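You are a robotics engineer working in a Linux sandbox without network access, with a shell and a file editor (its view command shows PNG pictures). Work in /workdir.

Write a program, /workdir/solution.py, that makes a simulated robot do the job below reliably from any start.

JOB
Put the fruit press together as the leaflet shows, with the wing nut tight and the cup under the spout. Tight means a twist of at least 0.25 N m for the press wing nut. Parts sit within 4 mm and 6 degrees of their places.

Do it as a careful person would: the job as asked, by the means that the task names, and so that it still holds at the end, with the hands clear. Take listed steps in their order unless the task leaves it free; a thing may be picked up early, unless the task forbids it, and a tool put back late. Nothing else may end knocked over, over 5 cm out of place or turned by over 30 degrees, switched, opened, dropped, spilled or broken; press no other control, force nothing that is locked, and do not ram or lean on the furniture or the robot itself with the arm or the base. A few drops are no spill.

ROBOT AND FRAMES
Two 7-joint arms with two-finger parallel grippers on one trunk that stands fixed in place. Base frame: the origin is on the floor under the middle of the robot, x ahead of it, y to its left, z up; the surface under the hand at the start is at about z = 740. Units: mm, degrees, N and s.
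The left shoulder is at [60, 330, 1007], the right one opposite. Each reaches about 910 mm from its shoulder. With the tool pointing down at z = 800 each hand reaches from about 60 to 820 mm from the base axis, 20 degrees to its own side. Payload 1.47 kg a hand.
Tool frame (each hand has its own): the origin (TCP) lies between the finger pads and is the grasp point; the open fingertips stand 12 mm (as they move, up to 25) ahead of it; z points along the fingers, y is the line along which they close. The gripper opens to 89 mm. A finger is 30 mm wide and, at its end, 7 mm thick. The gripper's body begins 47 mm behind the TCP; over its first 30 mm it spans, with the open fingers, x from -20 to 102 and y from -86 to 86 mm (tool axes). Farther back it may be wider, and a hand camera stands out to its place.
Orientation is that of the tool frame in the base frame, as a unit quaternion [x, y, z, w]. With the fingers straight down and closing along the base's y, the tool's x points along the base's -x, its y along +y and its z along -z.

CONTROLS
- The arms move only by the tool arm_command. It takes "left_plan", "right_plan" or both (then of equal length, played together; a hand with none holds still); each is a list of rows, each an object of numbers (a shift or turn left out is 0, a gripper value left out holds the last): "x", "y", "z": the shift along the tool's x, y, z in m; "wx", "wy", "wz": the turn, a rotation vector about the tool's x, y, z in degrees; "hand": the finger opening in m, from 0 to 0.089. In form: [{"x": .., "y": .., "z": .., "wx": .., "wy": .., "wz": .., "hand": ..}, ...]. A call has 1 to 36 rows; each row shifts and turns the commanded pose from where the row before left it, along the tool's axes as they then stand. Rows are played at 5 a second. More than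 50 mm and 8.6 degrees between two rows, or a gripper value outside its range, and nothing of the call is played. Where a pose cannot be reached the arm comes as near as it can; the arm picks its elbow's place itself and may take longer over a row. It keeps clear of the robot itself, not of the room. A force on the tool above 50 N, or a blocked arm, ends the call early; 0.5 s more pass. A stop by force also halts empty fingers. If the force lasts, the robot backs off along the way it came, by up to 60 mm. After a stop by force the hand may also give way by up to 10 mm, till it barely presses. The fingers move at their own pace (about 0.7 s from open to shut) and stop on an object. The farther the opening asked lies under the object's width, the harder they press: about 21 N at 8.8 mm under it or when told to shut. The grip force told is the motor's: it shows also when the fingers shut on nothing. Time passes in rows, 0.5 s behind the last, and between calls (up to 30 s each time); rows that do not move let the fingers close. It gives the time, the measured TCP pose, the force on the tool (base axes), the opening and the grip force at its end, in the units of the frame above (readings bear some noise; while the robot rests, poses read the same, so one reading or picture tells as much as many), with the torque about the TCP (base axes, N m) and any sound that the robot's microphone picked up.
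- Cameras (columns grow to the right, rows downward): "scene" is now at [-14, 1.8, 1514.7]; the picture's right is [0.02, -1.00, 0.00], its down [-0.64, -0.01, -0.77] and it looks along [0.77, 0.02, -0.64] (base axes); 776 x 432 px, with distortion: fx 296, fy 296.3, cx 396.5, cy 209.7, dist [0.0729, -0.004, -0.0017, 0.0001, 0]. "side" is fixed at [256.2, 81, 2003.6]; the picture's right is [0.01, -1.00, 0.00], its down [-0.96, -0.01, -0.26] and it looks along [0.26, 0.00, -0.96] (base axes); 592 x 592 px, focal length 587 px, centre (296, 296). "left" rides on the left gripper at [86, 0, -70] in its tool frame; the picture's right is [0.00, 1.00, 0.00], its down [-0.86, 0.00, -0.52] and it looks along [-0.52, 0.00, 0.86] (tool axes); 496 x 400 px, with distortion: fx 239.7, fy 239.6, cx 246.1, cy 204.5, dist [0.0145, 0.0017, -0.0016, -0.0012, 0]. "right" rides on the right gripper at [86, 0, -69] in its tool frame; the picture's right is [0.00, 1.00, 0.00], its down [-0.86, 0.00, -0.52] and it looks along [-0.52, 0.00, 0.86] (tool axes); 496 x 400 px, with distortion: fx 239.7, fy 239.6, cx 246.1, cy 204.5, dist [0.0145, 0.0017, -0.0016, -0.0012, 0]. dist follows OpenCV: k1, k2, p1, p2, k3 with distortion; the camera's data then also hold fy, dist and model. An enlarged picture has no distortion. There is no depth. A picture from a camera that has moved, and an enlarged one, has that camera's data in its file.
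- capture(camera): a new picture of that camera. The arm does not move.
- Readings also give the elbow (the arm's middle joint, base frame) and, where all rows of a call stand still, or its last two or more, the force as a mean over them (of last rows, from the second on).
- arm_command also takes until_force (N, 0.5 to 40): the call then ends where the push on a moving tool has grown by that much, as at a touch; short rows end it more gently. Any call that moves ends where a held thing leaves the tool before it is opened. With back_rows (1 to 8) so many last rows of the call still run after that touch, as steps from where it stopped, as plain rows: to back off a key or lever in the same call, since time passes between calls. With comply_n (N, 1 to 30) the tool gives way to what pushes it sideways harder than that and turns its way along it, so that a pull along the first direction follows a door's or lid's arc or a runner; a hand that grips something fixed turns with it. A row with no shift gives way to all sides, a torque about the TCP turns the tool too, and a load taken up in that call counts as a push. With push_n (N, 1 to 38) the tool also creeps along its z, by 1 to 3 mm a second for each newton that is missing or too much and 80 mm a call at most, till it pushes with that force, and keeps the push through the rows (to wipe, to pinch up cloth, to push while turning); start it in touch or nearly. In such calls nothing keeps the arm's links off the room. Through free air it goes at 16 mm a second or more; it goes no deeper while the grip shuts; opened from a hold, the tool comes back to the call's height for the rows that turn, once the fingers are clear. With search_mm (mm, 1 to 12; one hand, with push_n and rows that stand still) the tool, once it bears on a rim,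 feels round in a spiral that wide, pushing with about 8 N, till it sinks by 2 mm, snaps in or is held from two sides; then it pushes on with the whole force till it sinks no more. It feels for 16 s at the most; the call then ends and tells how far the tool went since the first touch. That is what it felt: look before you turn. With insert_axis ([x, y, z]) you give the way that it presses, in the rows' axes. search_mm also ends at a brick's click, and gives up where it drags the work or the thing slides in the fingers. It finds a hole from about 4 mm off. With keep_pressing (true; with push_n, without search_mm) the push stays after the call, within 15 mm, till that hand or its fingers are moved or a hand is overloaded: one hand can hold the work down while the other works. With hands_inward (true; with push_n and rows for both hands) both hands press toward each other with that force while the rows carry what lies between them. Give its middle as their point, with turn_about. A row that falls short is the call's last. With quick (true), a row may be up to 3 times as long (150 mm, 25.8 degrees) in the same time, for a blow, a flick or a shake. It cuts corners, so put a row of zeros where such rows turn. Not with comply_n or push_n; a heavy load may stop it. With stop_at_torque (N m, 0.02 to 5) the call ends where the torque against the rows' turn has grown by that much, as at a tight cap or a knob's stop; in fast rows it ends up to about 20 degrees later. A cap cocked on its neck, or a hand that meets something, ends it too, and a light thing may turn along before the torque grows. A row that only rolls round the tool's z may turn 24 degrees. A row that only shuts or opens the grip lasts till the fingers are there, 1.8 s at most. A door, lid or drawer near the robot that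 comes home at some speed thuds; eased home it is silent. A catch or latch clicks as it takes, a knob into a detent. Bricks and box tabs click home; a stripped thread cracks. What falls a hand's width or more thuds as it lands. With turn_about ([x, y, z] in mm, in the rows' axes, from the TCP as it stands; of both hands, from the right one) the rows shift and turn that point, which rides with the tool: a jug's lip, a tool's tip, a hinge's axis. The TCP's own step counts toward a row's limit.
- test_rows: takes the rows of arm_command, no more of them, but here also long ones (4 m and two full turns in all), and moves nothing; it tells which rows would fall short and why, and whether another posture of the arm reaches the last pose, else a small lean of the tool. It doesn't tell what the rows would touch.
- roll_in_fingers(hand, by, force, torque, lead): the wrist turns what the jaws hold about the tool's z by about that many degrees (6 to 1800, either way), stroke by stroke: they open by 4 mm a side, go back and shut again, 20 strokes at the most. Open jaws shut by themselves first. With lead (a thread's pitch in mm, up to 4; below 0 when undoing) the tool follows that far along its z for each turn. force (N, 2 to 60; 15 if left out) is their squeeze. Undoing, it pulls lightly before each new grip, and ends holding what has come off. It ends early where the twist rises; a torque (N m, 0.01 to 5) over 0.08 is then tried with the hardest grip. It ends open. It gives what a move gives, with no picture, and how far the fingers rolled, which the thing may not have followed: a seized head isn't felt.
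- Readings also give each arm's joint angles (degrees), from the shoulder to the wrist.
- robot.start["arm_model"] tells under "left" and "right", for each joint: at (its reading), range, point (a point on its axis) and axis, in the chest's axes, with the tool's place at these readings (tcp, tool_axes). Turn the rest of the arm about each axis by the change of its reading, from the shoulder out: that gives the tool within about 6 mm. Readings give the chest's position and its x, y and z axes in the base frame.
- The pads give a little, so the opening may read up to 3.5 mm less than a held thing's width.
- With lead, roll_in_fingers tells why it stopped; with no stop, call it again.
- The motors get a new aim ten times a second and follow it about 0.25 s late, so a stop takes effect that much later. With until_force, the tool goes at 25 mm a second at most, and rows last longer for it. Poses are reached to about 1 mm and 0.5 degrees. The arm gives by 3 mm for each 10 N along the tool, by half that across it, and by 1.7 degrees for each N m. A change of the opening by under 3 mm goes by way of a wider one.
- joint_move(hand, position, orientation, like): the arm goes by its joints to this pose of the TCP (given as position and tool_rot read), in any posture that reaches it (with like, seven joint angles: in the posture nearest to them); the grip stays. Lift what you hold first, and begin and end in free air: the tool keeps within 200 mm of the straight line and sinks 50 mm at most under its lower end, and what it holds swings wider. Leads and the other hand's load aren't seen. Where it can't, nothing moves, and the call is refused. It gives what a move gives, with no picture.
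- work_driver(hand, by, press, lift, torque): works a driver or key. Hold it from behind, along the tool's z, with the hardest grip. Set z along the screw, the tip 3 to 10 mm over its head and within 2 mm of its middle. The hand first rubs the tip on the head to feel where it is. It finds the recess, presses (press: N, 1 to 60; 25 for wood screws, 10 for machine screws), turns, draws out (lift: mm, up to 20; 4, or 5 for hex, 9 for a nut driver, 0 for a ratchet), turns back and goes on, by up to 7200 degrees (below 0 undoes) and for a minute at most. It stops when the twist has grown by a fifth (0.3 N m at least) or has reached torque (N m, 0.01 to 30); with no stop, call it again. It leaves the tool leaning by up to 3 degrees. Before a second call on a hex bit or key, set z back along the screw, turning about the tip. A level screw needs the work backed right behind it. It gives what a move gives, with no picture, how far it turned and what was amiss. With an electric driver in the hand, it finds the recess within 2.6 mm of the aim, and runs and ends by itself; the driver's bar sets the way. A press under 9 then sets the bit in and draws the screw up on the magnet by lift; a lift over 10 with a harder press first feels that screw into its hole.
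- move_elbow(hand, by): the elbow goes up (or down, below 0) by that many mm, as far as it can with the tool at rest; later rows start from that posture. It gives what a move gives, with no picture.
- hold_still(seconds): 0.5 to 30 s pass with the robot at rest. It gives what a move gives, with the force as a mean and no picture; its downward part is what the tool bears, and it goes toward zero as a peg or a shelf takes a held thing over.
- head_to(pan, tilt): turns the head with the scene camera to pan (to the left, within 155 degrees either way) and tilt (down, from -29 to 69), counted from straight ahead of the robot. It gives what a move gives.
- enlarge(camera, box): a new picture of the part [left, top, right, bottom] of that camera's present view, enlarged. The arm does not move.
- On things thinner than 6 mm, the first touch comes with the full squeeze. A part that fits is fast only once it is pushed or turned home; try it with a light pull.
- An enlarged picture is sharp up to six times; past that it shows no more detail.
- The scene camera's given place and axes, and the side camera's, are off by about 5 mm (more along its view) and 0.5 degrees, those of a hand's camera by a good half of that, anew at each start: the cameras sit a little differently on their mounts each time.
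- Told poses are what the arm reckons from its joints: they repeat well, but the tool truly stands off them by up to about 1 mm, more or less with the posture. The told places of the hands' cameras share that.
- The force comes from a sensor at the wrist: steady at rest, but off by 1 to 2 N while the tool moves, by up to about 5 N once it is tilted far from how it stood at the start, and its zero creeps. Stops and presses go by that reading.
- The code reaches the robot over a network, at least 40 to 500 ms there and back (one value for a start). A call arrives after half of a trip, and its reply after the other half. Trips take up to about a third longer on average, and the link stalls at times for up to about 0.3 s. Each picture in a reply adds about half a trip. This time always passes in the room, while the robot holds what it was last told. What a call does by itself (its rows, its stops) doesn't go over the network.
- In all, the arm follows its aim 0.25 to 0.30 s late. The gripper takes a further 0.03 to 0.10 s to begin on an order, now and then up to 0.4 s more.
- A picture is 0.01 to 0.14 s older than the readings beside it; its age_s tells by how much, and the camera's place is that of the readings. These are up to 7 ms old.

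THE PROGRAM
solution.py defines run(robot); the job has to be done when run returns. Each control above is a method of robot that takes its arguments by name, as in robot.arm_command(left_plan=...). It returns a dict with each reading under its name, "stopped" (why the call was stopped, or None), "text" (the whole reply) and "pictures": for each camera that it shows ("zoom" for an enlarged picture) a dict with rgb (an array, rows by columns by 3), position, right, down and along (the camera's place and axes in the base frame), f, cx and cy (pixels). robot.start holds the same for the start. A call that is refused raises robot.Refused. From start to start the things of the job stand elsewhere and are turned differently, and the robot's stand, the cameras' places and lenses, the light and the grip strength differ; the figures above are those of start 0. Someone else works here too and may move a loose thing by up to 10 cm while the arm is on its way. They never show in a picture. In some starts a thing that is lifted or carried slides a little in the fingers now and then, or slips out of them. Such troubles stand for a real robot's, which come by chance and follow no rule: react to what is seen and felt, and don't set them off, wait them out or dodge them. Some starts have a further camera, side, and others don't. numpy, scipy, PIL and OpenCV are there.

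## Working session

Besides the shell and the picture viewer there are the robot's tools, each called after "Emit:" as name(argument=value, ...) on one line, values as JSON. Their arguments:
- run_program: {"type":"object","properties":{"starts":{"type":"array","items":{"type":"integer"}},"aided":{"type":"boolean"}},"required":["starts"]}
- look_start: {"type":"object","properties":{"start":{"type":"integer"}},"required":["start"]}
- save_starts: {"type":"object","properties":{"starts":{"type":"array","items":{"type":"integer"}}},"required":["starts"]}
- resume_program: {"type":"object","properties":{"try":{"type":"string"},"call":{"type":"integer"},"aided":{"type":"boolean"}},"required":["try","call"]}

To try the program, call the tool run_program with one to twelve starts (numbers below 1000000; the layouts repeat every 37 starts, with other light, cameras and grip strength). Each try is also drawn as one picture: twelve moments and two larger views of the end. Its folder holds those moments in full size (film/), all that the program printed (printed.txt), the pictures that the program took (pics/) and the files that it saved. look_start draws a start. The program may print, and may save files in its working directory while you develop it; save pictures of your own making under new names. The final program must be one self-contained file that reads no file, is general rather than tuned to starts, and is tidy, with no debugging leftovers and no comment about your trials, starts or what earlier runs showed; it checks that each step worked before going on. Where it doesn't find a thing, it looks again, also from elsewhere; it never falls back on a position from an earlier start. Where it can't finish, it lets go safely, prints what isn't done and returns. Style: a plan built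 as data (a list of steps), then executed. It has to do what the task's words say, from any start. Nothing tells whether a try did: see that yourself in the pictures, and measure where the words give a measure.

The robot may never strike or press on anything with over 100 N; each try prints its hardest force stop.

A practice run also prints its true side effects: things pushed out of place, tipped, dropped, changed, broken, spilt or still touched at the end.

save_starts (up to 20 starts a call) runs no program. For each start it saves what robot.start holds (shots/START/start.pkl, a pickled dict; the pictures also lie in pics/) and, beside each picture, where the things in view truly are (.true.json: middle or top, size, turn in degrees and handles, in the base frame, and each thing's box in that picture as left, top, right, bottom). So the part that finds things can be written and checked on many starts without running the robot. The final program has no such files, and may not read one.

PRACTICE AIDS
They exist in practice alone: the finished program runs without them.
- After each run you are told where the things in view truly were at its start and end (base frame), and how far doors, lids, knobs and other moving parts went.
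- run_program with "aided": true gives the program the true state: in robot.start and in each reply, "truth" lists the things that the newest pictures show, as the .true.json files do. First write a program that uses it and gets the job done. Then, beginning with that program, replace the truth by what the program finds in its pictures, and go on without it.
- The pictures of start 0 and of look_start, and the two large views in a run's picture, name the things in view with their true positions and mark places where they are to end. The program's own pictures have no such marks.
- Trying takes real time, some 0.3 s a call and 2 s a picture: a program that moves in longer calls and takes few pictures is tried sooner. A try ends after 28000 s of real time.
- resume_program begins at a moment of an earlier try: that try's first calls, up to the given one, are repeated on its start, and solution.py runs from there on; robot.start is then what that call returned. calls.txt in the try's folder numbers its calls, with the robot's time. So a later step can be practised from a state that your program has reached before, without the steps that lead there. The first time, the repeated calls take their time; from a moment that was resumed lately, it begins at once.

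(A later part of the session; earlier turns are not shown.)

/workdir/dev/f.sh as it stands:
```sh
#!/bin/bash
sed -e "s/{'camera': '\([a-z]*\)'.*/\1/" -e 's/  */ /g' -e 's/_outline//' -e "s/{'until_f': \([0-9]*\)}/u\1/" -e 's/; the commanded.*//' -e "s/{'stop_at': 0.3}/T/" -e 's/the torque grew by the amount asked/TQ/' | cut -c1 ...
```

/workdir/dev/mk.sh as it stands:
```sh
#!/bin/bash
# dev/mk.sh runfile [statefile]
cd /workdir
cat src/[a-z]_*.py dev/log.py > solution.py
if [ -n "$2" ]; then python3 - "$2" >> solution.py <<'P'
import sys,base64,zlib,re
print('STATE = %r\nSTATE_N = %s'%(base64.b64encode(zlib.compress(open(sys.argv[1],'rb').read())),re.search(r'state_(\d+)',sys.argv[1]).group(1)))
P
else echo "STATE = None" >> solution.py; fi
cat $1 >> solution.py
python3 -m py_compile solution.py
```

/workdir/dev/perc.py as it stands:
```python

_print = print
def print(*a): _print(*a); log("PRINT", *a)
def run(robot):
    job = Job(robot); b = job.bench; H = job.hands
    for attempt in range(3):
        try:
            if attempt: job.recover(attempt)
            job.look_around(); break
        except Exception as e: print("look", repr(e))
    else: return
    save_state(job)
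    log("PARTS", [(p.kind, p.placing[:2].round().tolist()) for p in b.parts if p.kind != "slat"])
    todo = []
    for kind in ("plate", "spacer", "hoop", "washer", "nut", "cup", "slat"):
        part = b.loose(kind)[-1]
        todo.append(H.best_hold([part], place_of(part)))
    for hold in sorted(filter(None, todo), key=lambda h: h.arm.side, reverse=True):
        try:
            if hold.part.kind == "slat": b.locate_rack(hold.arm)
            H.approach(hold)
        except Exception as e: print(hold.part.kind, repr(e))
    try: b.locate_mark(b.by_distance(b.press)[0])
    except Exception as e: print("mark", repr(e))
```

Emit:
run_program(starts=[59,1001,2003,3005,4007,5018,6011,7013,8016,9029,10003,11006], aided=true)

```text
start 59: the program ran to its end; ended at 158 s after 67 calls; force stops 0; side effects: none; picture: runs/039_start59/film.png
truly, at the start (base frame, mm): fruit press base middle [393.0, 120.0, 857.0], turned -87.0 degrees; press slat middle [365.0, 498.0, 803.0], turned -74.0 degrees; press slat middle [381.0, 440.0, 803.0], turned -74.0 degrees; press slat middle [398.0, 383.0, 803.0], turned -74.0 degrees; press slat middle [415.0, 325.0, 803.0], turned -74.0 degrees; press slat middle [428.0, 516.0, 803.0], turned -74.0 degrees; press slat middle [445.0, 459.0, 803.0], turned -74.0 degrees; press slat middle [461.0, 401.0, 803.0], turned -74.0 degrees; press slat middle [478.0, 343.0, 803.0], turned -74.0 degrees; press slat middle [491.0, 535.0, 803.0], turned -74.0 degrees; press slat middle [508.0, 477.0, 803.0], turned -74.0 degrees; press slat middle [525.0, 419.0, 803.0], turned -74.0 degrees; press slat middle [542.0, 362.0, 803.0], turned -74.0 degrees; pressing plate middle [279.0, -345.0, 760.0], turned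 17.0 degrees; spacer block middle [223.0, 133.0, 755.0], turned -140.0 degrees; spacer block middle [655.0, -102.0, 755.0], turned -67.0 degrees
truly, at the end (base frame, mm): fruit press base middle [393.0, 120.0, 857.0], turned -87.0 degrees; press slat middle [365.0, 498.0, 803.0], turned -74.0 degrees; press slat middle [381.0, 440.0, 803.0], turned -74.0 degrees; press slat middle [398.0, 383.0, 803.0], turned -74.0 degrees; press slat middle [415.0, 325.0, 803.0], turned -74.0 degrees; press slat middle [428.0, 516.0, 803.0], turned -74.0 degrees; press slat middle [445.0, 459.0, 803.0], turned -74.0 degrees; press slat middle [461.0, 401.0, 803.0], turned -74.0 degrees; press slat middle [478.0, 343.0, 803.0], turned -74.0 degrees; press slat middle [491.0, 535.0, 803.0], turned -74.0 degrees; press slat middle [508.0, 477.0, 803.0], turned -74.0 degrees; press slat middle [525.0, 419.0, 803.0], turned -74.0 degrees; press slat middle [542.0, 362.0, 803.0], turned -74.0 degrees; pressing plate middle [279.0, -345.0, 760.0], turned 17.0 degrees; spacer block middle [223.0, 133.0, 755.0], turned -140.0 degrees; spacer block middle [655.0, -102.0, 755.0], turned -67.0 degrees

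start 1001: the program ran to its end; ended at 154 s after 72 calls; force stops 0; side effects: none; picture: runs/039_start1001/film.png
truly, at the start (base frame, mm): fruit press base middle [399.0, 249.0, 857.0], turned -90.0 degrees; press slat middle [369.0, 625.0, 803.0], turned -90.0 degrees; press slat middle [369.0, 565.0, 803.0], turned -90.0 degrees; press slat middle [369.0, 505.0, 803.0], turned -90.0 degrees; press slat middle [369.0, 445.0, 803.0], turned -90.0 degrees; press slat middle [435.0, 625.0, 803.0], turned -90.0 degrees; press slat middle [435.0, 565.0, 803.0], turned -90.0 degrees; press slat middle [435.0, 505.0, 803.0], turned -90.0 degrees; press slat middle [435.0, 445.0, 803.0], turned -90.0 degrees; press slat middle [501.0, 625.0, 803.0], turned -90.0 degrees; press slat middle [501.0, 565.0, 803.0], turned -90.0 degrees; press slat middle [501.0, 505.0, 803.0], turned -90.0 degrees; press slat middle [501.0, 445.0, 803.0], turned -90.0 degrees; pressing plate middle [347.0, -143.0, 760.0], turned 0.0 degrees; spacer block middle [310.0, 23.0, 755.0], turned -139.0 degrees; spacer block middle [582.0, 167.0, 755.0], turned -143.0 degrees
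truly, at the end (base frame, mm): fruit press base middle [399.0, 249.0, 857.0], turned -90.0 degrees; press slat middle [369.0, 625.0, 803.0], turned -90.0 degrees; press slat middle [369.0, 565.0, 803.0], turned -90.0 degrees; press slat middle [369.0, 505.0, 803.0], turned -90.0 degrees; press slat middle [369.0, 445.0, 803.0], turned -90.0 degrees; press slat middle [435.0, 625.0, 803.0], turned -90.0 degrees; press slat middle [435.0, 565.0, 803.0], turned -90.0 degrees; press slat middle [435.0, 505.0, 803.0], turned -90.0 degrees; press slat middle [435.0, 445.0, 803.0], turned -90.0 degrees; press slat middle [501.0, 625.0, 803.0], turned -90.0 degrees; press slat middle [501.0, 565.0, 803.0], turned -90.0 degrees; press slat middle [501.0, 505.0, 803.0], turned -90.0 degrees; press slat middle [501.0, 445.0, 803.0], turned -90.0 degrees; pressing plate middle [347.0, -143.0, 760.0], turned 0.0 degrees; spacer block middle [310.0, 23.0, 755.0], turned -139.0 degrees; spacer block middle [582.0, 167.0, 755.0], turned -143.0 degrees
washer Trouble("the washer has moved out of the hand's reach")

start 2003: the program ran to its end; ended at 138 s after 64 calls; force stops 0; side effects: none; picture: runs/039_start2003/film.png
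truly, at the start (base frame, mm): fruit press base middle [505.0, 147.0, 857.0], turned -89.0 degrees; press slat middle [435.0, 519.0, 803.0], turned -89.0 degrees; press slat middle [436.0, 459.0, 803.0], turned -89.0 degrees; press slat middle [437.0, 399.0, 803.0], turned -89.0 degrees; press slat middle [438.0, 339.0, 803.0], turned -89.0 degrees; press slat middle [501.0, 520.0, 803.0], turned -89.0 degrees; press slat middle [502.0, 460.0, 803.0], turned -89.0 degrees; press slat middle [503.0, 400.0, 803.0], turned -89.0 degrees; press slat middle [504.0, 340.0, 803.0], turned -89.0 degrees; press slat middle [567.0, 522.0, 803.0], turned -89.0 degrees; press slat middle [568.0, 462.0, 803.0], turned -89.0 degrees; press slat middle [569.0, 402.0, 803.0], turned -89.0 degrees; press slat middle [570.0, 342.0, 803.0], turned -89.0 degrees; pressing plate middle [402.0, -282.0, 760.0], turned 97.0 degrees; spacer block middle [334.0, 51.0, 755.0], turned 42.0 degrees; spacer block middle [496.0, -83.0, 755.0], turned -135.0 degrees
truly, at the end (base frame, mm): fruit press base middle [505.0, 147.0, 857.0], turned -89.0 degrees; press slat middle [435.0, 519.0, 803.0], turned -89.0 degrees; press slat middle [436.0, 459.0, 803.0], turned -89.0 degrees; press slat middle [437.0, 399.0, 803.0], turned -89.0 degrees; press slat middle [438.0, 339.0, 803.0], turned -89.0 degrees; press slat middle [501.0, 520.0, 803.0], turned -89.0 degrees; press slat middle [502.0, 460.0, 803.0], turned -89.0 degrees; press slat middle [503.0, 400.0, 803.0], turned -89.0 degrees; press slat middle [504.0, 340.0, 803.0], turned -89.0 degrees; press slat middle [567.0, 522.0, 803.0], turned -89.0 degrees; press slat middle [568.0, 462.0, 803.0], turned -89.0 degrees; press slat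 middle [569.0, 402.0, 803.0], turned -89.0 degrees; press slat middle [570.0, 342.0, 803.0], turned -89.0 degrees; pressing plate middle [402.0, -282.0, 760.0], turned 97.0 degrees; spacer block middle [334.0, 51.0, 755.0], turned 42.0 degrees; spacer block middle [496.0, -83.0, 755.0], turned -135.0 degrees

start 3005: the program ran to its end; ended at 159 s after 72 calls; force stops 0; side effects: none; picture: runs/039_start3005/film.png
truly, at the start (base frame, mm): fruit press base middle [406.0, 164.0, 857.0], turned -91.0 degrees; press slat middle [465.0, 599.0, 803.0], turned -117.0 degrees; press slat middle [437.0, 546.0, 803.0], turned -117.0 degrees; press slat middle [410.0, 492.0, 803.0], turned -117.0 degrees; press slat middle [382.0, 439.0, 803.0], turned -117.0 degrees; press slat middle [523.0, 569.0, 803.0], turned -117.0 degrees; press slat middle [496.0, 515.0, 803.0], turned -117.0 degrees; press slat middle [468.0, 462.0, 803.0], turned -117.0 degrees; press slat middle [441.0, 409.0, 803.0], turned -117.0 degrees; press slat middle [582.0, 539.0, 803.0], turned -117.0 degrees; press slat middle [555.0, 485.0, 803.0], turned -117.0 degrees; press slat middle [527.0, 432.0, 803.0], turned -117.0 degrees; press slat middle [500.0, 379.0, 803.0], turned -117.0 degrees; pressing plate middle [419.0, -254.0, 760.0], turned -90.0 degrees; spacer block middle [562.0, -18.0, 755.0], turned -1.0 degrees; spacer block middle [395.0, -68.0, 755.0], turned 176.0 degrees
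truly, at the end (base frame, mm): fruit press base middle [406.0, 164.0, 857.0], turned -91.0 degrees; press slat middle [465.0, 599.0, 803.0], turned -117.0 degrees; press slat middle [437.0, 546.0, 803.0], turned -117.0 degrees; press slat middle [410.0, 492.0, 803.0], turned -117.0 degrees; press slat middle [382.0, 439.0, 803.0], turned -117.0 degrees; press slat middle [523.0, 569.0, 803.0], turned -117.0 degrees; press slat middle [496.0, 515.0, 803.0], turned -117.0 degrees; press slat middle [468.0, 462.0, 803.0], turned -117.0 degrees; press slat middle [441.0, 409.0, 803.0], turned -117.0 degrees; press slat middle [582.0, 539.0, 803.0], turned -117.0 degrees; press slat middle [555.0, 485.0, 803.0], turned -117.0 degrees; press slat middle [527.0, 432.0, 803.0], turned -117.0 degrees; press slat middle [500.0, 379.0, 803.0], turned -117.0 degrees; pressing plate middle [419.0, -254.0, 760.0], turned -90.0 degrees; spacer block middle [562.0, -18.0, 755.0], turned -1.0 degrees; spacer block middle [395.0, -68.0, 755.0], turned 176.0 degrees

start 4007: the program ran to its end; ended at 150 s after 67 calls; force stops 0; side effects: none; picture: runs/039_start4007/film.png
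truly, at the start (base frame, mm): fruit press base middle [404.0, 124.0, 857.0], turned -90.0 degrees; press slat middle [330.0, 522.0, 803.0], turned -91.0 degrees; press slat middle [329.0, 462.0, 803.0], turned -91.0 degrees; press slat middle [328.0, 402.0, 803.0], turned -91.0 degrees; press slat middle [327.0, 342.0, 803.0], turned -91.0 degrees; press slat middle [396.0, 521.0, 803.0], turned -91.0 degrees; press slat middle [395.0, 461.0, 803.0], turned -91.0 degrees; press slat middle [394.0, 401.0, 803.0], turned -91.0 degrees; press slat middle [393.0, 341.0, 803.0], turned -91.0 degrees; press slat middle [462.0, 520.0, 803.0], turned -91.0 degrees; press slat middle [461.0, 460.0, 803.0], turned -91.0 degrees; press slat middle [460.0, 400.0, 803.0], turned -91.0 degrees; press slat middle [459.0, 340.0, 803.0], turned -91.0 degrees; pressing plate middle [369.0, -336.0, 760.0], turned -157.0 degrees; spacer block middle [233.0, 28.0, 755.0], turned 160.0 degrees; spacer block middle [461.0, -98.0, 755.0], turned 32.0 degrees
truly, at the end (base frame, mm): fruit press base middle [404.0, 124.0, 857.0], turned -90.0 degrees; press slat middle [330.0, 522.0, 803.0], turned -91.0 degrees; press slat middle [329.0, 462.0, 803.0], turned -91.0 degrees; press slat middle [328.0, 402.0, 803.0], turned -91.0 degrees; press slat middle [327.0, 342.0, 803.0], turned -91.0 degrees; press slat middle [396.0, 521.0, 803.0], turned -91.0 degrees; press slat middle [395.0, 461.0, 803.0], turned -91.0 degrees; press slat middle [394.0, 401.0, 803.0], turned -91.0 degrees; press slat middle [393.0, 341.0, 803.0], turned -91.0 degrees; press slat middle [462.0, 520.0, 803.0], turned -91.0 degrees; press slat middle [461.0, 460.0, 803.0], turned -91.0 degrees; press slat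 middle [460.0, 400.0, 803.0], turned -91.0 degrees; press slat middle [459.0, 340.0, 803.0], turned -91.0 degrees; pressing plate middle [369.0, -336.0, 760.0], turned -157.0 degrees; spacer block middle [233.0, 28.0, 755.0], turned 160.0 degrees; spacer block middle [461.0, -98.0, 755.0], turned 32.0 degrees

start 5018: the program ran to its end; ended at 167 s after 66 calls; force stops 0; side effects: none; picture: runs/039_start5018/film.png
truly, at the start (base frame, mm): fruit press base middle [597.0, -45.0, 857.0], turned -180.0 degrees; press slat middle [525.0, 362.0, 803.0], turned -91.0 degrees; press slat middle [524.0, 302.0, 803.0], turned -91.0 degrees; press slat middle [523.0, 242.0, 803.0], turned -91.0 degrees; press slat middle [522.0, 182.0, 803.0], turned -91.0 degrees; press slat middle [591.0, 360.0, 803.0], turned -91.0 degrees; press slat middle [590.0, 300.0, 803.0], turned -91.0 degrees; press slat middle [589.0, 241.0, 803.0], turned -91.0 degrees; press slat middle [588.0, 181.0, 803.0], turned -91.0 degrees; press slat middle [657.0, 359.0, 803.0], turned -91.0 degrees; press slat middle [656.0, 299.0, 803.0], turned -91.0 degrees; press slat middle [655.0, 239.0, 803.0], turned -91.0 degrees; press slat middle [654.0, 179.0, 803.0], turned -91.0 degrees; pressing plate middle [437.0, -388.0, 760.0], turned 0.0 degrees; spacer block middle [440.0, -229.0, 755.0], turned 179.0 degrees; spacer block middle [397.0, -57.0, 755.0], turned 131.0 degrees
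truly, at the end (base frame, mm): fruit press base middle [597.0, -45.0, 857.0], turned -180.0 degrees; press slat middle [525.0, 362.0, 803.0], turned -91.0 degrees; press slat middle [524.0, 302.0, 803.0], turned -91.0 degrees; press slat middle [523.0, 242.0, 803.0], turned -91.0 degrees; press slat middle [522.0, 182.0, 803.0], turned -91.0 degrees; press slat middle [591.0, 360.0, 803.0], turned -91.0 degrees; press slat middle [590.0, 300.0, 803.0], turned -91.0 degrees; press slat middle [589.0, 241.0, 803.0], turned -91.0 degrees; press slat middle [588.0, 181.0, 803.0], turned -91.0 degrees; press slat middle [657.0, 359.0, 803.0], turned -91.0 degrees; press slat middle [656.0, 299.0, 803.0], turned -91.0 degrees; press slat middle [655.0, 239.0, 803.0], turned -91.0 degrees; press slat middle [654.0, 179.0, 803.0], turned -91.0 degrees; pressing plate middle [437.0, -388.0, 760.0], turned 0.0 degrees; spacer block middle [440.0, -229.0, 755.0], turned 179.0 degrees; spacer block middle [397.0, -57.0, 755.0], turned 131.0 degrees

start 6011: the program ran to its end; ended at 136 s after 64 calls; force stops 0; side effects: none; picture: runs/039_start6011/film.png
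truly, at the start (base frame, mm): fruit press base middle [512.0, 292.0, 857.0], turned -96.0 degrees; press slat middle [392.0, 673.0, 803.0], turned -90.0 degrees; press slat middle [391.0, 613.0, 803.0], turned -90.0 degrees; press slat middle [391.0, 553.0, 803.0], turned -90.0 degrees; press slat middle [391.0, 493.0, 803.0], turned -90.0 degrees; press slat middle [458.0, 672.0, 803.0], turned -90.0 degrees; press slat middle [457.0, 612.0, 803.0], turned -90.0 degrees; press slat middle [457.0, 552.0, 803.0], turned -90.0 degrees; press slat middle [457.0, 492.0, 803.0], turned -90.0 degrees; press slat middle [524.0, 672.0, 803.0], turned -90.0 degrees; press slat middle [523.0, 612.0, 803.0], turned -90.0 degrees; press slat middle [523.0, 552.0, 803.0], turned -90.0 degrees; press slat middle [523.0, 492.0, 803.0], turned -90.0 degrees; pressing plate middle [327.0, -40.0, 760.0], turned 85.0 degrees; spacer block middle [467.0, 84.0, 755.0], turned 21.0 degrees; spacer block middle [327.0, 348.0, 755.0], turned 44.0 degrees
truly, at the end (base frame, mm): fruit press base middle [512.0, 292.0, 857.0], turned -96.0 degrees; press slat middle [392.0, 673.0, 803.0], turned -90.0 degrees; press slat middle [391.0, 613.0, 803.0], turned -90.0 degrees; press slat middle [391.0, 553.0, 803.0], turned -90.0 degrees; press slat middle [391.0, 493.0, 803.0], turned -90.0 degrees; press slat middle [458.0, 672.0, 803.0], turned -90.0 degrees; press slat middle [457.0, 612.0, 803.0], turned -90.0 degrees; press slat middle [457.0, 552.0, 803.0], turned -90.0 degrees; press slat middle [457.0, 492.0, 803.0], turned -90.0 degrees; press slat middle [524.0, 672.0, 803.0], turned -90.0 degrees; press slat middle [523.0, 612.0, 803.0], turned -90.0 degrees; press slat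 middle [523.0, 552.0, 803.0], turned -90.0 degrees; press slat middle [523.0, 492.0, 803.0], turned -90.0 degrees; pressing plate middle [327.0, -40.0, 760.0], turned 85.0 degrees; spacer block middle [467.0, 84.0, 755.0], turned 21.0 degrees; spacer block middle [327.0, 348.0, 755.0], turned 44.0 degrees

start 7013: the program ran to its end; ended at 147 s after 63 calls; force stops 0; side effects: none; picture: runs/039_start7013/film.png
truly, at the start (base frame, mm): fruit press base middle [410.0, 222.0, 857.0], turned -90.0 degrees; press slat middle [368.0, 618.0, 803.0], turned -91.0 degrees; press slat middle [367.0, 558.0, 803.0], turned -91.0 degrees; press slat middle [365.0, 498.0, 803.0], turned -91.0 degrees; press slat middle [364.0, 438.0, 803.0], turned -91.0 degrees; press slat middle [434.0, 616.0, 803.0], turned -91.0 degrees; press slat middle [433.0, 556.0, 803.0], turned -91.0 degrees; press slat middle [431.0, 496.0, 803.0], turned -91.0 degrees; press slat middle [430.0, 436.0, 803.0], turned -91.0 degrees; press slat middle [500.0, 614.0, 803.0], turned -91.0 degrees; press slat middle [499.0, 554.0, 803.0], turned -91.0 degrees; press slat middle [497.0, 494.0, 803.0], turned -91.0 degrees; press slat middle [496.0, 434.0, 803.0], turned -91.0 degrees; pressing plate middle [408.0, -230.0, 760.0], turned 94.0 degrees; spacer block middle [249.0, 142.0, 755.0], turned 22.0 degrees; spacer block middle [354.0, 3.0, 755.0], turned -154.0 degrees
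truly, at the end (base frame, mm): fruit press base middle [410.0, 222.0, 857.0], turned -90.0 degrees; press slat middle [368.0, 618.0, 803.0], turned -91.0 degrees; press slat middle [367.0, 558.0, 803.0], turned -91.0 degrees; press slat middle [365.0, 498.0, 803.0], turned -91.0 degrees; press slat middle [364.0, 438.0, 803.0], turned -91.0 degrees; press slat middle [434.0, 616.0, 803.0], turned -91.0 degrees; press slat middle [433.0, 556.0, 803.0], turned -91.0 degrees; press slat middle [431.0, 496.0, 803.0], turned -91.0 degrees; press slat middle [430.0, 436.0, 803.0], turned -91.0 degrees; press slat middle [500.0, 614.0, 803.0], turned -91.0 degrees; press slat middle [499.0, 554.0, 803.0], turned -91.0 degrees; press slat middle [497.0, 494.0, 803.0], turned -91.0 degrees; press slat middle [496.0, 434.0, 803.0], turned -91.0 degrees; pressing plate middle [408.0, -230.0, 760.0], turned 94.0 degrees; spacer block middle [249.0, 142.0, 755.0], turned 22.0 degrees; spacer block middle [354.0, 3.0, 755.0], turned -154.0 degrees

start 8016: the program ran to its end; ended at 188 s after 97 calls; force stops 0; side effects: none; picture: runs/039_start8016/film.png
truly, at the start (base frame, mm): fruit press base middle [467.0, -262.0, 857.0], turned 100.0 degrees; press slat middle [369.0, 125.0, 803.0], turned -90.0 degrees; press slat middle [369.0, 65.0, 803.0], turned -90.0 degrees; press slat middle [369.0, 5.0, 803.0], turned -90.0 degrees; press slat middle [369.0, -55.0, 803.0], turned -90.0 degrees; press slat middle [435.0, 125.0, 803.0], turned -90.0 degrees; press slat middle [435.0, 65.0, 803.0], turned -90.0 degrees; press slat middle [435.0, 5.0, 803.0], turned -90.0 degrees; press slat middle [435.0, -55.0, 803.0], turned -90.0 degrees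; press slat middle [501.0, 125.0, 803.0], turned -90.0 degrees; press slat middle [501.0, 65.0, 803.0], turned -90.0 degrees; press slat middle [501.0, 5.0, 803.0], turned -90.0 degrees; press slat middle [501.0, -55.0, 803.0], turned -90.0 degrees; pressing plate middle [370.0, -725.0, 760.0], turned -156.0 degrees; spacer block middle [271.0, -222.0, 755.0], turned -88.0 degrees; spacer block middle [408.0, -531.0, 755.0], turned 82.0 degrees
truly, at the end (base frame, mm): fruit press base middle [467.0, -262.0, 857.0], turned 100.0 degrees; press slat middle [369.0, 125.0, 803.0], turned -90.0 degrees; press slat middle [369.0, 65.0, 803.0], turned -90.0 degrees; press slat middle [369.0, 5.0, 803.0], turned -90.0 degrees; press slat middle [369.0, -55.0, 803.0], turned -90.0 degrees; press slat middle [435.0, 125.0, 803.0], turned -90.0 degrees; press slat middle [435.0, 65.0, 803.0], turned -90.0 degrees; press slat middle [435.0, 5.0, 803.0], turned -90.0 degrees; press slat middle [435.0, -55.0, 803.0], turned -90.0 degrees; press slat middle [501.0, 125.0, 803.0], turned -90.0 degrees; press slat middle [501.0, 65.0, 803.0], turned -90.0 degrees; press slat middle [501.0, 5.0, 803.0], turned -90.0 degrees; press slat middle [501.0, -55.0, 803.0], turned -90.0 degrees; pressing plate middle [370.0, -725.0, 760.0], turned -156.0 degrees; spacer block middle [271.0, -222.0, 755.0], turned -88.0 degrees; spacer block middle [408.0, -531.0, 755.0], turned 82.0 degrees

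start 9029: the program ran to its end; ended at 131 s after 66 calls; force stops 0; side effects: none; picture: runs/039_start9029/film.png
truly, at the start (base frame, mm): fruit press base middle [460.0, -128.0, 857.0], turned -90.0 degrees; press slat middle [406.0, 264.0, 803.0], turned -78.0 degrees; press slat middle [418.0, 206.0, 803.0], turned -78.0 degrees; press slat middle [431.0, 147.0, 803.0], turned -78.0 degrees; press slat middle [443.0, 88.0, 803.0], turned -78.0 degrees; press slat middle [471.0, 278.0, 803.0], turned -78.0 degrees; press slat middle [483.0, 219.0, 803.0], turned -78.0 degrees; press slat middle [495.0, 161.0, 803.0], turned -78.0 degrees; press slat middle [508.0, 102.0, 803.0], turned -78.0 degrees; press slat middle [535.0, 292.0, 803.0], turned -78.0 degrees; press slat middle [548.0, 233.0, 803.0], turned -78.0 degrees; press slat middle [560.0, 174.0, 803.0], turned -78.0 degrees; press slat middle [572.0, 116.0, 803.0], turned -78.0 degrees; pressing plate middle [275.0, -552.0, 760.0], turned -68.0 degrees; spacer block middle [310.0, -121.0, 755.0], turned 178.0 degrees; spacer block middle [468.0, -339.0, 755.0], turned -25.0 degrees
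truly, at the end (base frame, mm): fruit press base middle [460.0, -128.0, 857.0], turned -90.0 degrees; press slat middle [406.0, 264.0, 803.0], turned -78.0 degrees; press slat middle [418.0, 206.0, 803.0], turned -78.0 degrees; press slat middle [431.0, 147.0, 803.0], turned -78.0 degrees; press slat middle [443.0, 88.0, 803.0], turned -78.0 degrees; press slat middle [471.0, 278.0, 803.0], turned -78.0 degrees; press slat middle [483.0, 219.0, 803.0], turned -78.0 degrees; press slat middle [495.0, 161.0, 803.0], turned -78.0 degrees; press slat middle [508.0, 102.0, 803.0], turned -78.0 degrees; press slat middle [535.0, 292.0, 803.0], turned -78.0 degrees; press slat middle [548.0, 233.0, 803.0], turned -78.0 degrees; press slat middle [560.0, 174.0, 803.0], turned -78.0 degrees; press slat middle [572.0, 116.0, 803.0], turned -78.0 degrees; pressing plate middle [275.0, -552.0, 760.0], turned -68.0 degrees; spacer block middle [310.0, -121.0, 755.0], turned 178.0 degrees; spacer block middle [468.0, -339.0, 755.0], turned -25.0 degrees

start 10003: the program ran to its end; ended at 180 s after 76 calls; force stops 0; side effects: none; picture: runs/039_start10003/film.png
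truly, at the start (base frame, mm): fruit press base middle [440.0, 275.0, 857.0], turned -93.0 degrees; press slat middle [471.0, 713.0, 803.0], turned -95.0 degrees; press slat middle [466.0, 654.0, 803.0], turned -95.0 degrees; press slat middle [461.0, 594.0, 803.0], turned -95.0 degrees; press slat middle [456.0, 534.0, 803.0], turned -95.0 degrees; press slat middle [536.0, 708.0, 803.0], turned -95.0 degrees; press slat middle [531.0, 648.0, 803.0], turned -95.0 degrees; press slat middle [526.0, 588.0, 803.0], turned -95.0 degrees; press slat middle [521.0, 529.0, 803.0], turned -95.0 degrees; press slat middle [602.0, 703.0, 803.0], turned -95.0 degrees; press slat middle [597.0, 643.0, 803.0], turned -95.0 degrees; press slat middle [592.0, 583.0, 803.0], turned -95.0 degrees; press slat middle [587.0, 523.0, 803.0], turned -95.0 degrees; pressing plate middle [331.0, -72.0, 760.0], turned 29.0 degrees; spacer block middle [435.0, 78.0, 755.0], turned -169.0 degrees; spacer block middle [615.0, 183.0, 755.0], turned -13.0 degrees
truly, at the end (base frame, mm): fruit press base middle [440.0, 275.0, 857.0], turned -93.0 degrees; press slat middle [471.0, 713.0, 803.0], turned -95.0 degrees; press slat middle [466.0, 654.0, 803.0], turned -95.0 degrees; press slat middle [461.0, 594.0, 803.0], turned -95.0 degrees; press slat middle [456.0, 534.0, 803.0], turned -95.0 degrees; press slat middle [536.0, 708.0, 803.0], turned -95.0 degrees; press slat middle [531.0, 648.0, 803.0], turned -95.0 degrees; press slat middle [526.0, 588.0, 803.0], turned -95.0 degrees; press slat middle [521.0, 529.0, 803.0], turned -95.0 degrees; press slat middle [602.0, 703.0, 803.0], turned -95.0 degrees; press slat middle [597.0, 643.0, 803.0], turned -95.0 degrees; press slat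 middle [592.0, 583.0, 803.0], turned -95.0 degrees; press slat middle [587.0, 523.0, 803.0], turned -95.0 degrees; pressing plate middle [331.0, -72.0, 760.0], turned 29.0 degrees; spacer block middle [435.0, 78.0, 755.0], turned -169.0 degrees; spacer block middle [615.0, 183.0, 755.0], turned -13.0 degrees

start 11006: the program ran to its end; ended at 138 s after 63 calls; force stops 0; side effects: none; picture: runs/039_start11006/film.png
truly, at the start (base frame, mm): fruit press base middle [512.0, 292.0, 857.0], turned -96.0 degrees; press slat middle [392.0, 673.0, 803.0], turned -90.0 degrees; press slat middle [391.0, 613.0, 803.0], turned -90.0 degrees; press slat middle [391.0, 553.0, 803.0], turned -90.0 degrees; press slat middle [391.0, 493.0, 803.0], turned -90.0 degrees; press slat middle [458.0, 672.0, 803.0], turned -90.0 degrees; press slat middle [457.0, 612.0, 803.0], turned -90.0 degrees; press slat middle [457.0, 552.0, 803.0], turned -90.0 degrees; press slat middle [457.0, 492.0, 803.0], turned -90.0 degrees; press slat middle [524.0, 672.0, 803.0], turned -90.0 degrees; press slat middle [523.0, 612.0, 803.0], turned -90.0 degrees; press slat middle [523.0, 552.0, 803.0], turned -90.0 degrees; press slat middle [523.0, 492.0, 803.0], turned -90.0 degrees; pressing plate middle [327.0, -40.0, 760.0], turned 85.0 degrees; spacer block middle [467.0, 84.0, 755.0], turned 21.0 degrees; spacer block middle [327.0, 348.0, 755.0], turned 44.0 degrees
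truly, at the end (base frame, mm): fruit press base middle [512.0, 292.0, 857.0], turned -96.0 degrees; press slat middle [392.0, 673.0, 803.0], turned -90.0 degrees; press slat middle [391.0, 613.0, 803.0], turned -90.0 degrees; press slat middle [391.0, 553.0, 803.0], turned -90.0 degrees; press slat middle [391.0, 493.0, 803.0], turned -90.0 degrees; press slat middle [458.0, 672.0, 803.0], turned -90.0 degrees; press slat middle [457.0, 612.0, 803.0], turned -90.0 degrees; press slat middle [457.0, 552.0, 803.0], turned -90.0 degrees; press slat middle [457.0, 492.0, 803.0], turned -90.0 degrees; press slat middle [524.0, 672.0, 803.0], turned -90.0 degrees; press slat middle [523.0, 612.0, 803.0], turned -90.0 degrees; press slat middle [523.0, 552.0, 803.0], turned -90.0 degrees; press slat middle [523.0, 492.0, 803.0], turned -90.0 degrees; pressing plate middle [327.0, -40.0, 760.0], turned 85.0 degrees; spacer block middle [467.0, 84.0, 755.0], turned 21.0 degrees; spacer block middle [327.0, 348.0, 755.0], turned 44.0 degrees
```

```bash
cd /workdir; for d in runs/039*; do echo "${d#runs/039_start}: $(grep -E "fit " $d/log.txt | grep -v "fit tray" | awk '{k=substr($2,1,2); s=substr($NF,2); if(k==p){printf ",%s",s}else{printf " %s%s",k,s}; p=k}')"; done; grep PARTS runs/039_start1001/log.txt; grep -B4 PRINT runs/039_start1001/log.txt | dev/f.sh; sed -n 38,75p runs/039_start8016/log.txt | dev/f.sh 110 | grep -v joint_move
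```

```text
10003:  ri.95,.95,.95,.89,.89,.89 nu.94 ho.66,.64 pl.85,.73 sp.76,.68 wa.87,.88 nu.98,.93 cu.97,.93 ra.61,.60,.19,.35 sl.98 ma.92
1001:  ri.90,.90,.90,.91,.91,.91 nu.99 ho.72,.55 wa.96 pl.90,.81 sp.81,.81 nu.00,.96 cu.98,.94 ra.59,.59,.22,.20 sl.90 ma.00
11006:  ri.83,.83,.83,.97,.97,.97 pl.93,.77 ho.91,.73 cu.92,.94 sp.81,.52 wa.96,.81 nu.00,.86 ra.59,.59,.24,.15 sl.95 ma.00
2003:  ri.87,.87,.87,.72,.72,.72 pl.80,.65 ho.67,.47 cu.99,.81 sp.83,.83 wa.96,.76 nu.99,.77 ra.64,.64,.26,.22 sl.99 ma.00
3005:  ri.90,.90,.90,.94,.94,.94 wa.94 ho.77,.53 pl.92,.88 sp.99,.86 wa.92,.99 nu.86,.73 cu.99,.90 ra.64,.64,.24,.24 sl.98 ma.00
4007:  ri.92,.92,.92,.80,.80,.80 pl.91,.69 ho.80,.58 wa.99,.79 cu.00,.97 sp.81,.90 nu.79,.84 ra.59,.60,.23,.24 sl.95 ma.00
5018:  ri.95,.95,.95,.93,.93,.93 pl.89,.83 sp.72,.61 ho.85,.65 cu.00,.93 wa.93,.80 nu.87,.88 ra.61,.60,.23,.24 sl.98 ma.00
59:  ri.94,.94,.94,.95,.95,.95 nu.94 pl.83,.78 sp.75,.83 ho.72,.57 wa.92,.79 nu.91,.87 cu.96,.90 ra.63,.63,.23,.23 sl.99 ma.00
6011:  ri.96,.96,.96,.95,.95,.95 pl.89,.69 ho.72,.54 sp.80,.77 wa.90,.94 nu.91,.89 cu.93,.84 ra.59,.59,.30,.14 sl.92 ma.90
7013:  ri.89,.89,.89,.96,.96,.96 pl.89,.84 ho.76,.58 sp.94,.78 wa.93,.93 nu.86,.74 cu.00,.96 ra.59,.59,.24,.25 sl.91 ma.00
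8016:  ri.94,.94,.94,.96,.96,.96 cu.00 sp.87 wa.93 pl.86,.77 sp.87,.78 ho.81,.60 cu.95,.86 wa.92,.90 nu.91,.86 ra.69,.69,.27,.21 sl.99 ma.00
9029:  ri.96,.96,.96,.92,.92,.92 pl.92,.66 sp.74,.83 ho.77,.57 wa.98,.92 nu.94,.89 cu.00,.84 ra.71,.71,.23,.35 sl.99 ma.00
PARTS [('plate', [344.0, -141.0]), ('hoop', [575.0, -200.0]), ('spacer', [308.0, 27.0]), ('spacer', [584.0, 169.0]), ('washer', [226.0, 286.0]), ('spacer', [586.0, -11.0]), ('cup', [452.0, -15.0]), ('nut', [267.0, 580.0])]
 fit hoop [ 575. -199.4 740. 0. 0. 0. ] moved [-0.8 -0.1 0. 0. ] share 0.55
 #43 t86 r n18 p[200.0, 189.8, 833.5] e[-10. -0.1 0.4] F[-0.5, 0.0, -0.2] M[0.01, -0.07, -0.01] w50.8 
 #44 enlarge right
 fit washer [227.5 284.3 740. 0. 0. 0. ] moved [0.3 0.1 0. 0. ] share 0.96
PRINT washer Trouble("the washer has moved out of the hand's reach")
 #26 capture scene
 #27 enlarge scene
 #28 enlarge scene
 #30 t65 r n8 p[247.9, -558.9, 878.9] e[-50.6 0. 0. ] F[-0.3, -0.4, 0.0] M[0.06, -0.04, 0.0] w88.8 
 #31 enlarge right
 fit cup [ 254.9 -557.1 740. 0. 0. 0. ] moved [-0.5 1.2 0. 0. ] share 1.00
 #32 t69 r n15 p[323.5, -58.6, 1010.3] e[45.9 0.2 -0.1] F[-0.1, -0.5, 0.3] M[0.07, -0.01, 0.0] w88.8 
 #33 move_elbow {'hand': 'right', 'by': 200.0}
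 #34 capture right
 #35 t72 r n4 p[323.8, -58.6, 1130.0] e[45.8 0. -0.1] F[-0.4, -0.3, -0.1] M[0.04, -0.06, 0.0] w88.8 
 #38 t78 l n5 p[323.2, 162.6, 1009.7] e[-32.4 -0.1 -0.2] F[0.0, -0.2, 0.1] M[0.05, 0.0, 0.0] w88.8 
 #39 capture left
 #40 t80 l n5 p[323.3, 162.2, 1129.9] e[-32.4 -0.1 -0.2] F[-0.2, -0.2, 0.3] M[0.03, -0.03, -0.01] w88.8 
 #43 t87 r n5 p[323.5, -298.8, 1009.7] e[6.9 0. 0. ] F[0.0, -0.3, 0.3] M[0.05, 0.01, 0.01] w88.8 
 #44 capture right
 #45 t88 r n4 p[263.2, -355.8, 945.8] e[-7.2 0. 0.2] F[-0.4, -0.3, 0.2] M[0.04, -0.06, 0.01] w88.8 
 #46 enlarge right
 fit spacer [ 262.2 -357.8 740. 0. 0. 0. ] moved [-1.2 0.4 0. 0. ] share 0.87
 #47 t91 r n7 p[323.3, -538.4, 1010.3] e[-38.4 0.2 -0.3] F[-0.2, -0.4, 0.2] M[0.05, -0.02, 0.0] w88.8 
 #48 capture right
 #49 t93 r n7 p[322.7, -758.1, 1009.9] e[-58.6 0. 0.3] F[-0.4, -0.2, -0.4] M[0.04, -0.06, 0.0] w88.8 
 #50 capture right
 #51 t98 r n21 p[633.1, -57.4, 1009.1] e[25.3 0.3 -0.2] F[-0.4, -0.3, -0.1] M[0.04, -0.05, 0.01] w88.8 
 #52 capture right
 #53 t100 r n6 p[529.2, -107.5, 1129.7] e[25.3 -0.1 -0.2] F[-0.2, -0.5, 0.2] M[0.07, -0.01, 0.0] w88.8 
 #56 t108 l n9 p[595.5, 89.3, 833.8] e[-24.1 0.2 0.2] F[-0.2, -0.2, 0.2] M[0.04, -0.03, 0.0] w88.8 
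 #57 enlarge left
 fit washer [595.3 89. 740. 0. 0. 0. ] moved [-1.5 -0.2 0. 0. ] share 0.93
STATE 57
PARTS [('hoop', [588.0, -639.0]), ('nut', [464.0, 253.0]), ('plate', [361.0, -726.0]), ('spacer', [263.0, -216
 #58 t114 l n9 p[534.1, 117.3, 1130.3] e[-24.1 -0.1 -0.3] F[-0.6, -0.5, 0.3] M[0.07, -0.09, 0.0] w88.8 
```

```bash
cd /workdir; cp -r src tmp/src_040; dev/mk.sh dev/e.py
```

```text
(no output)
```

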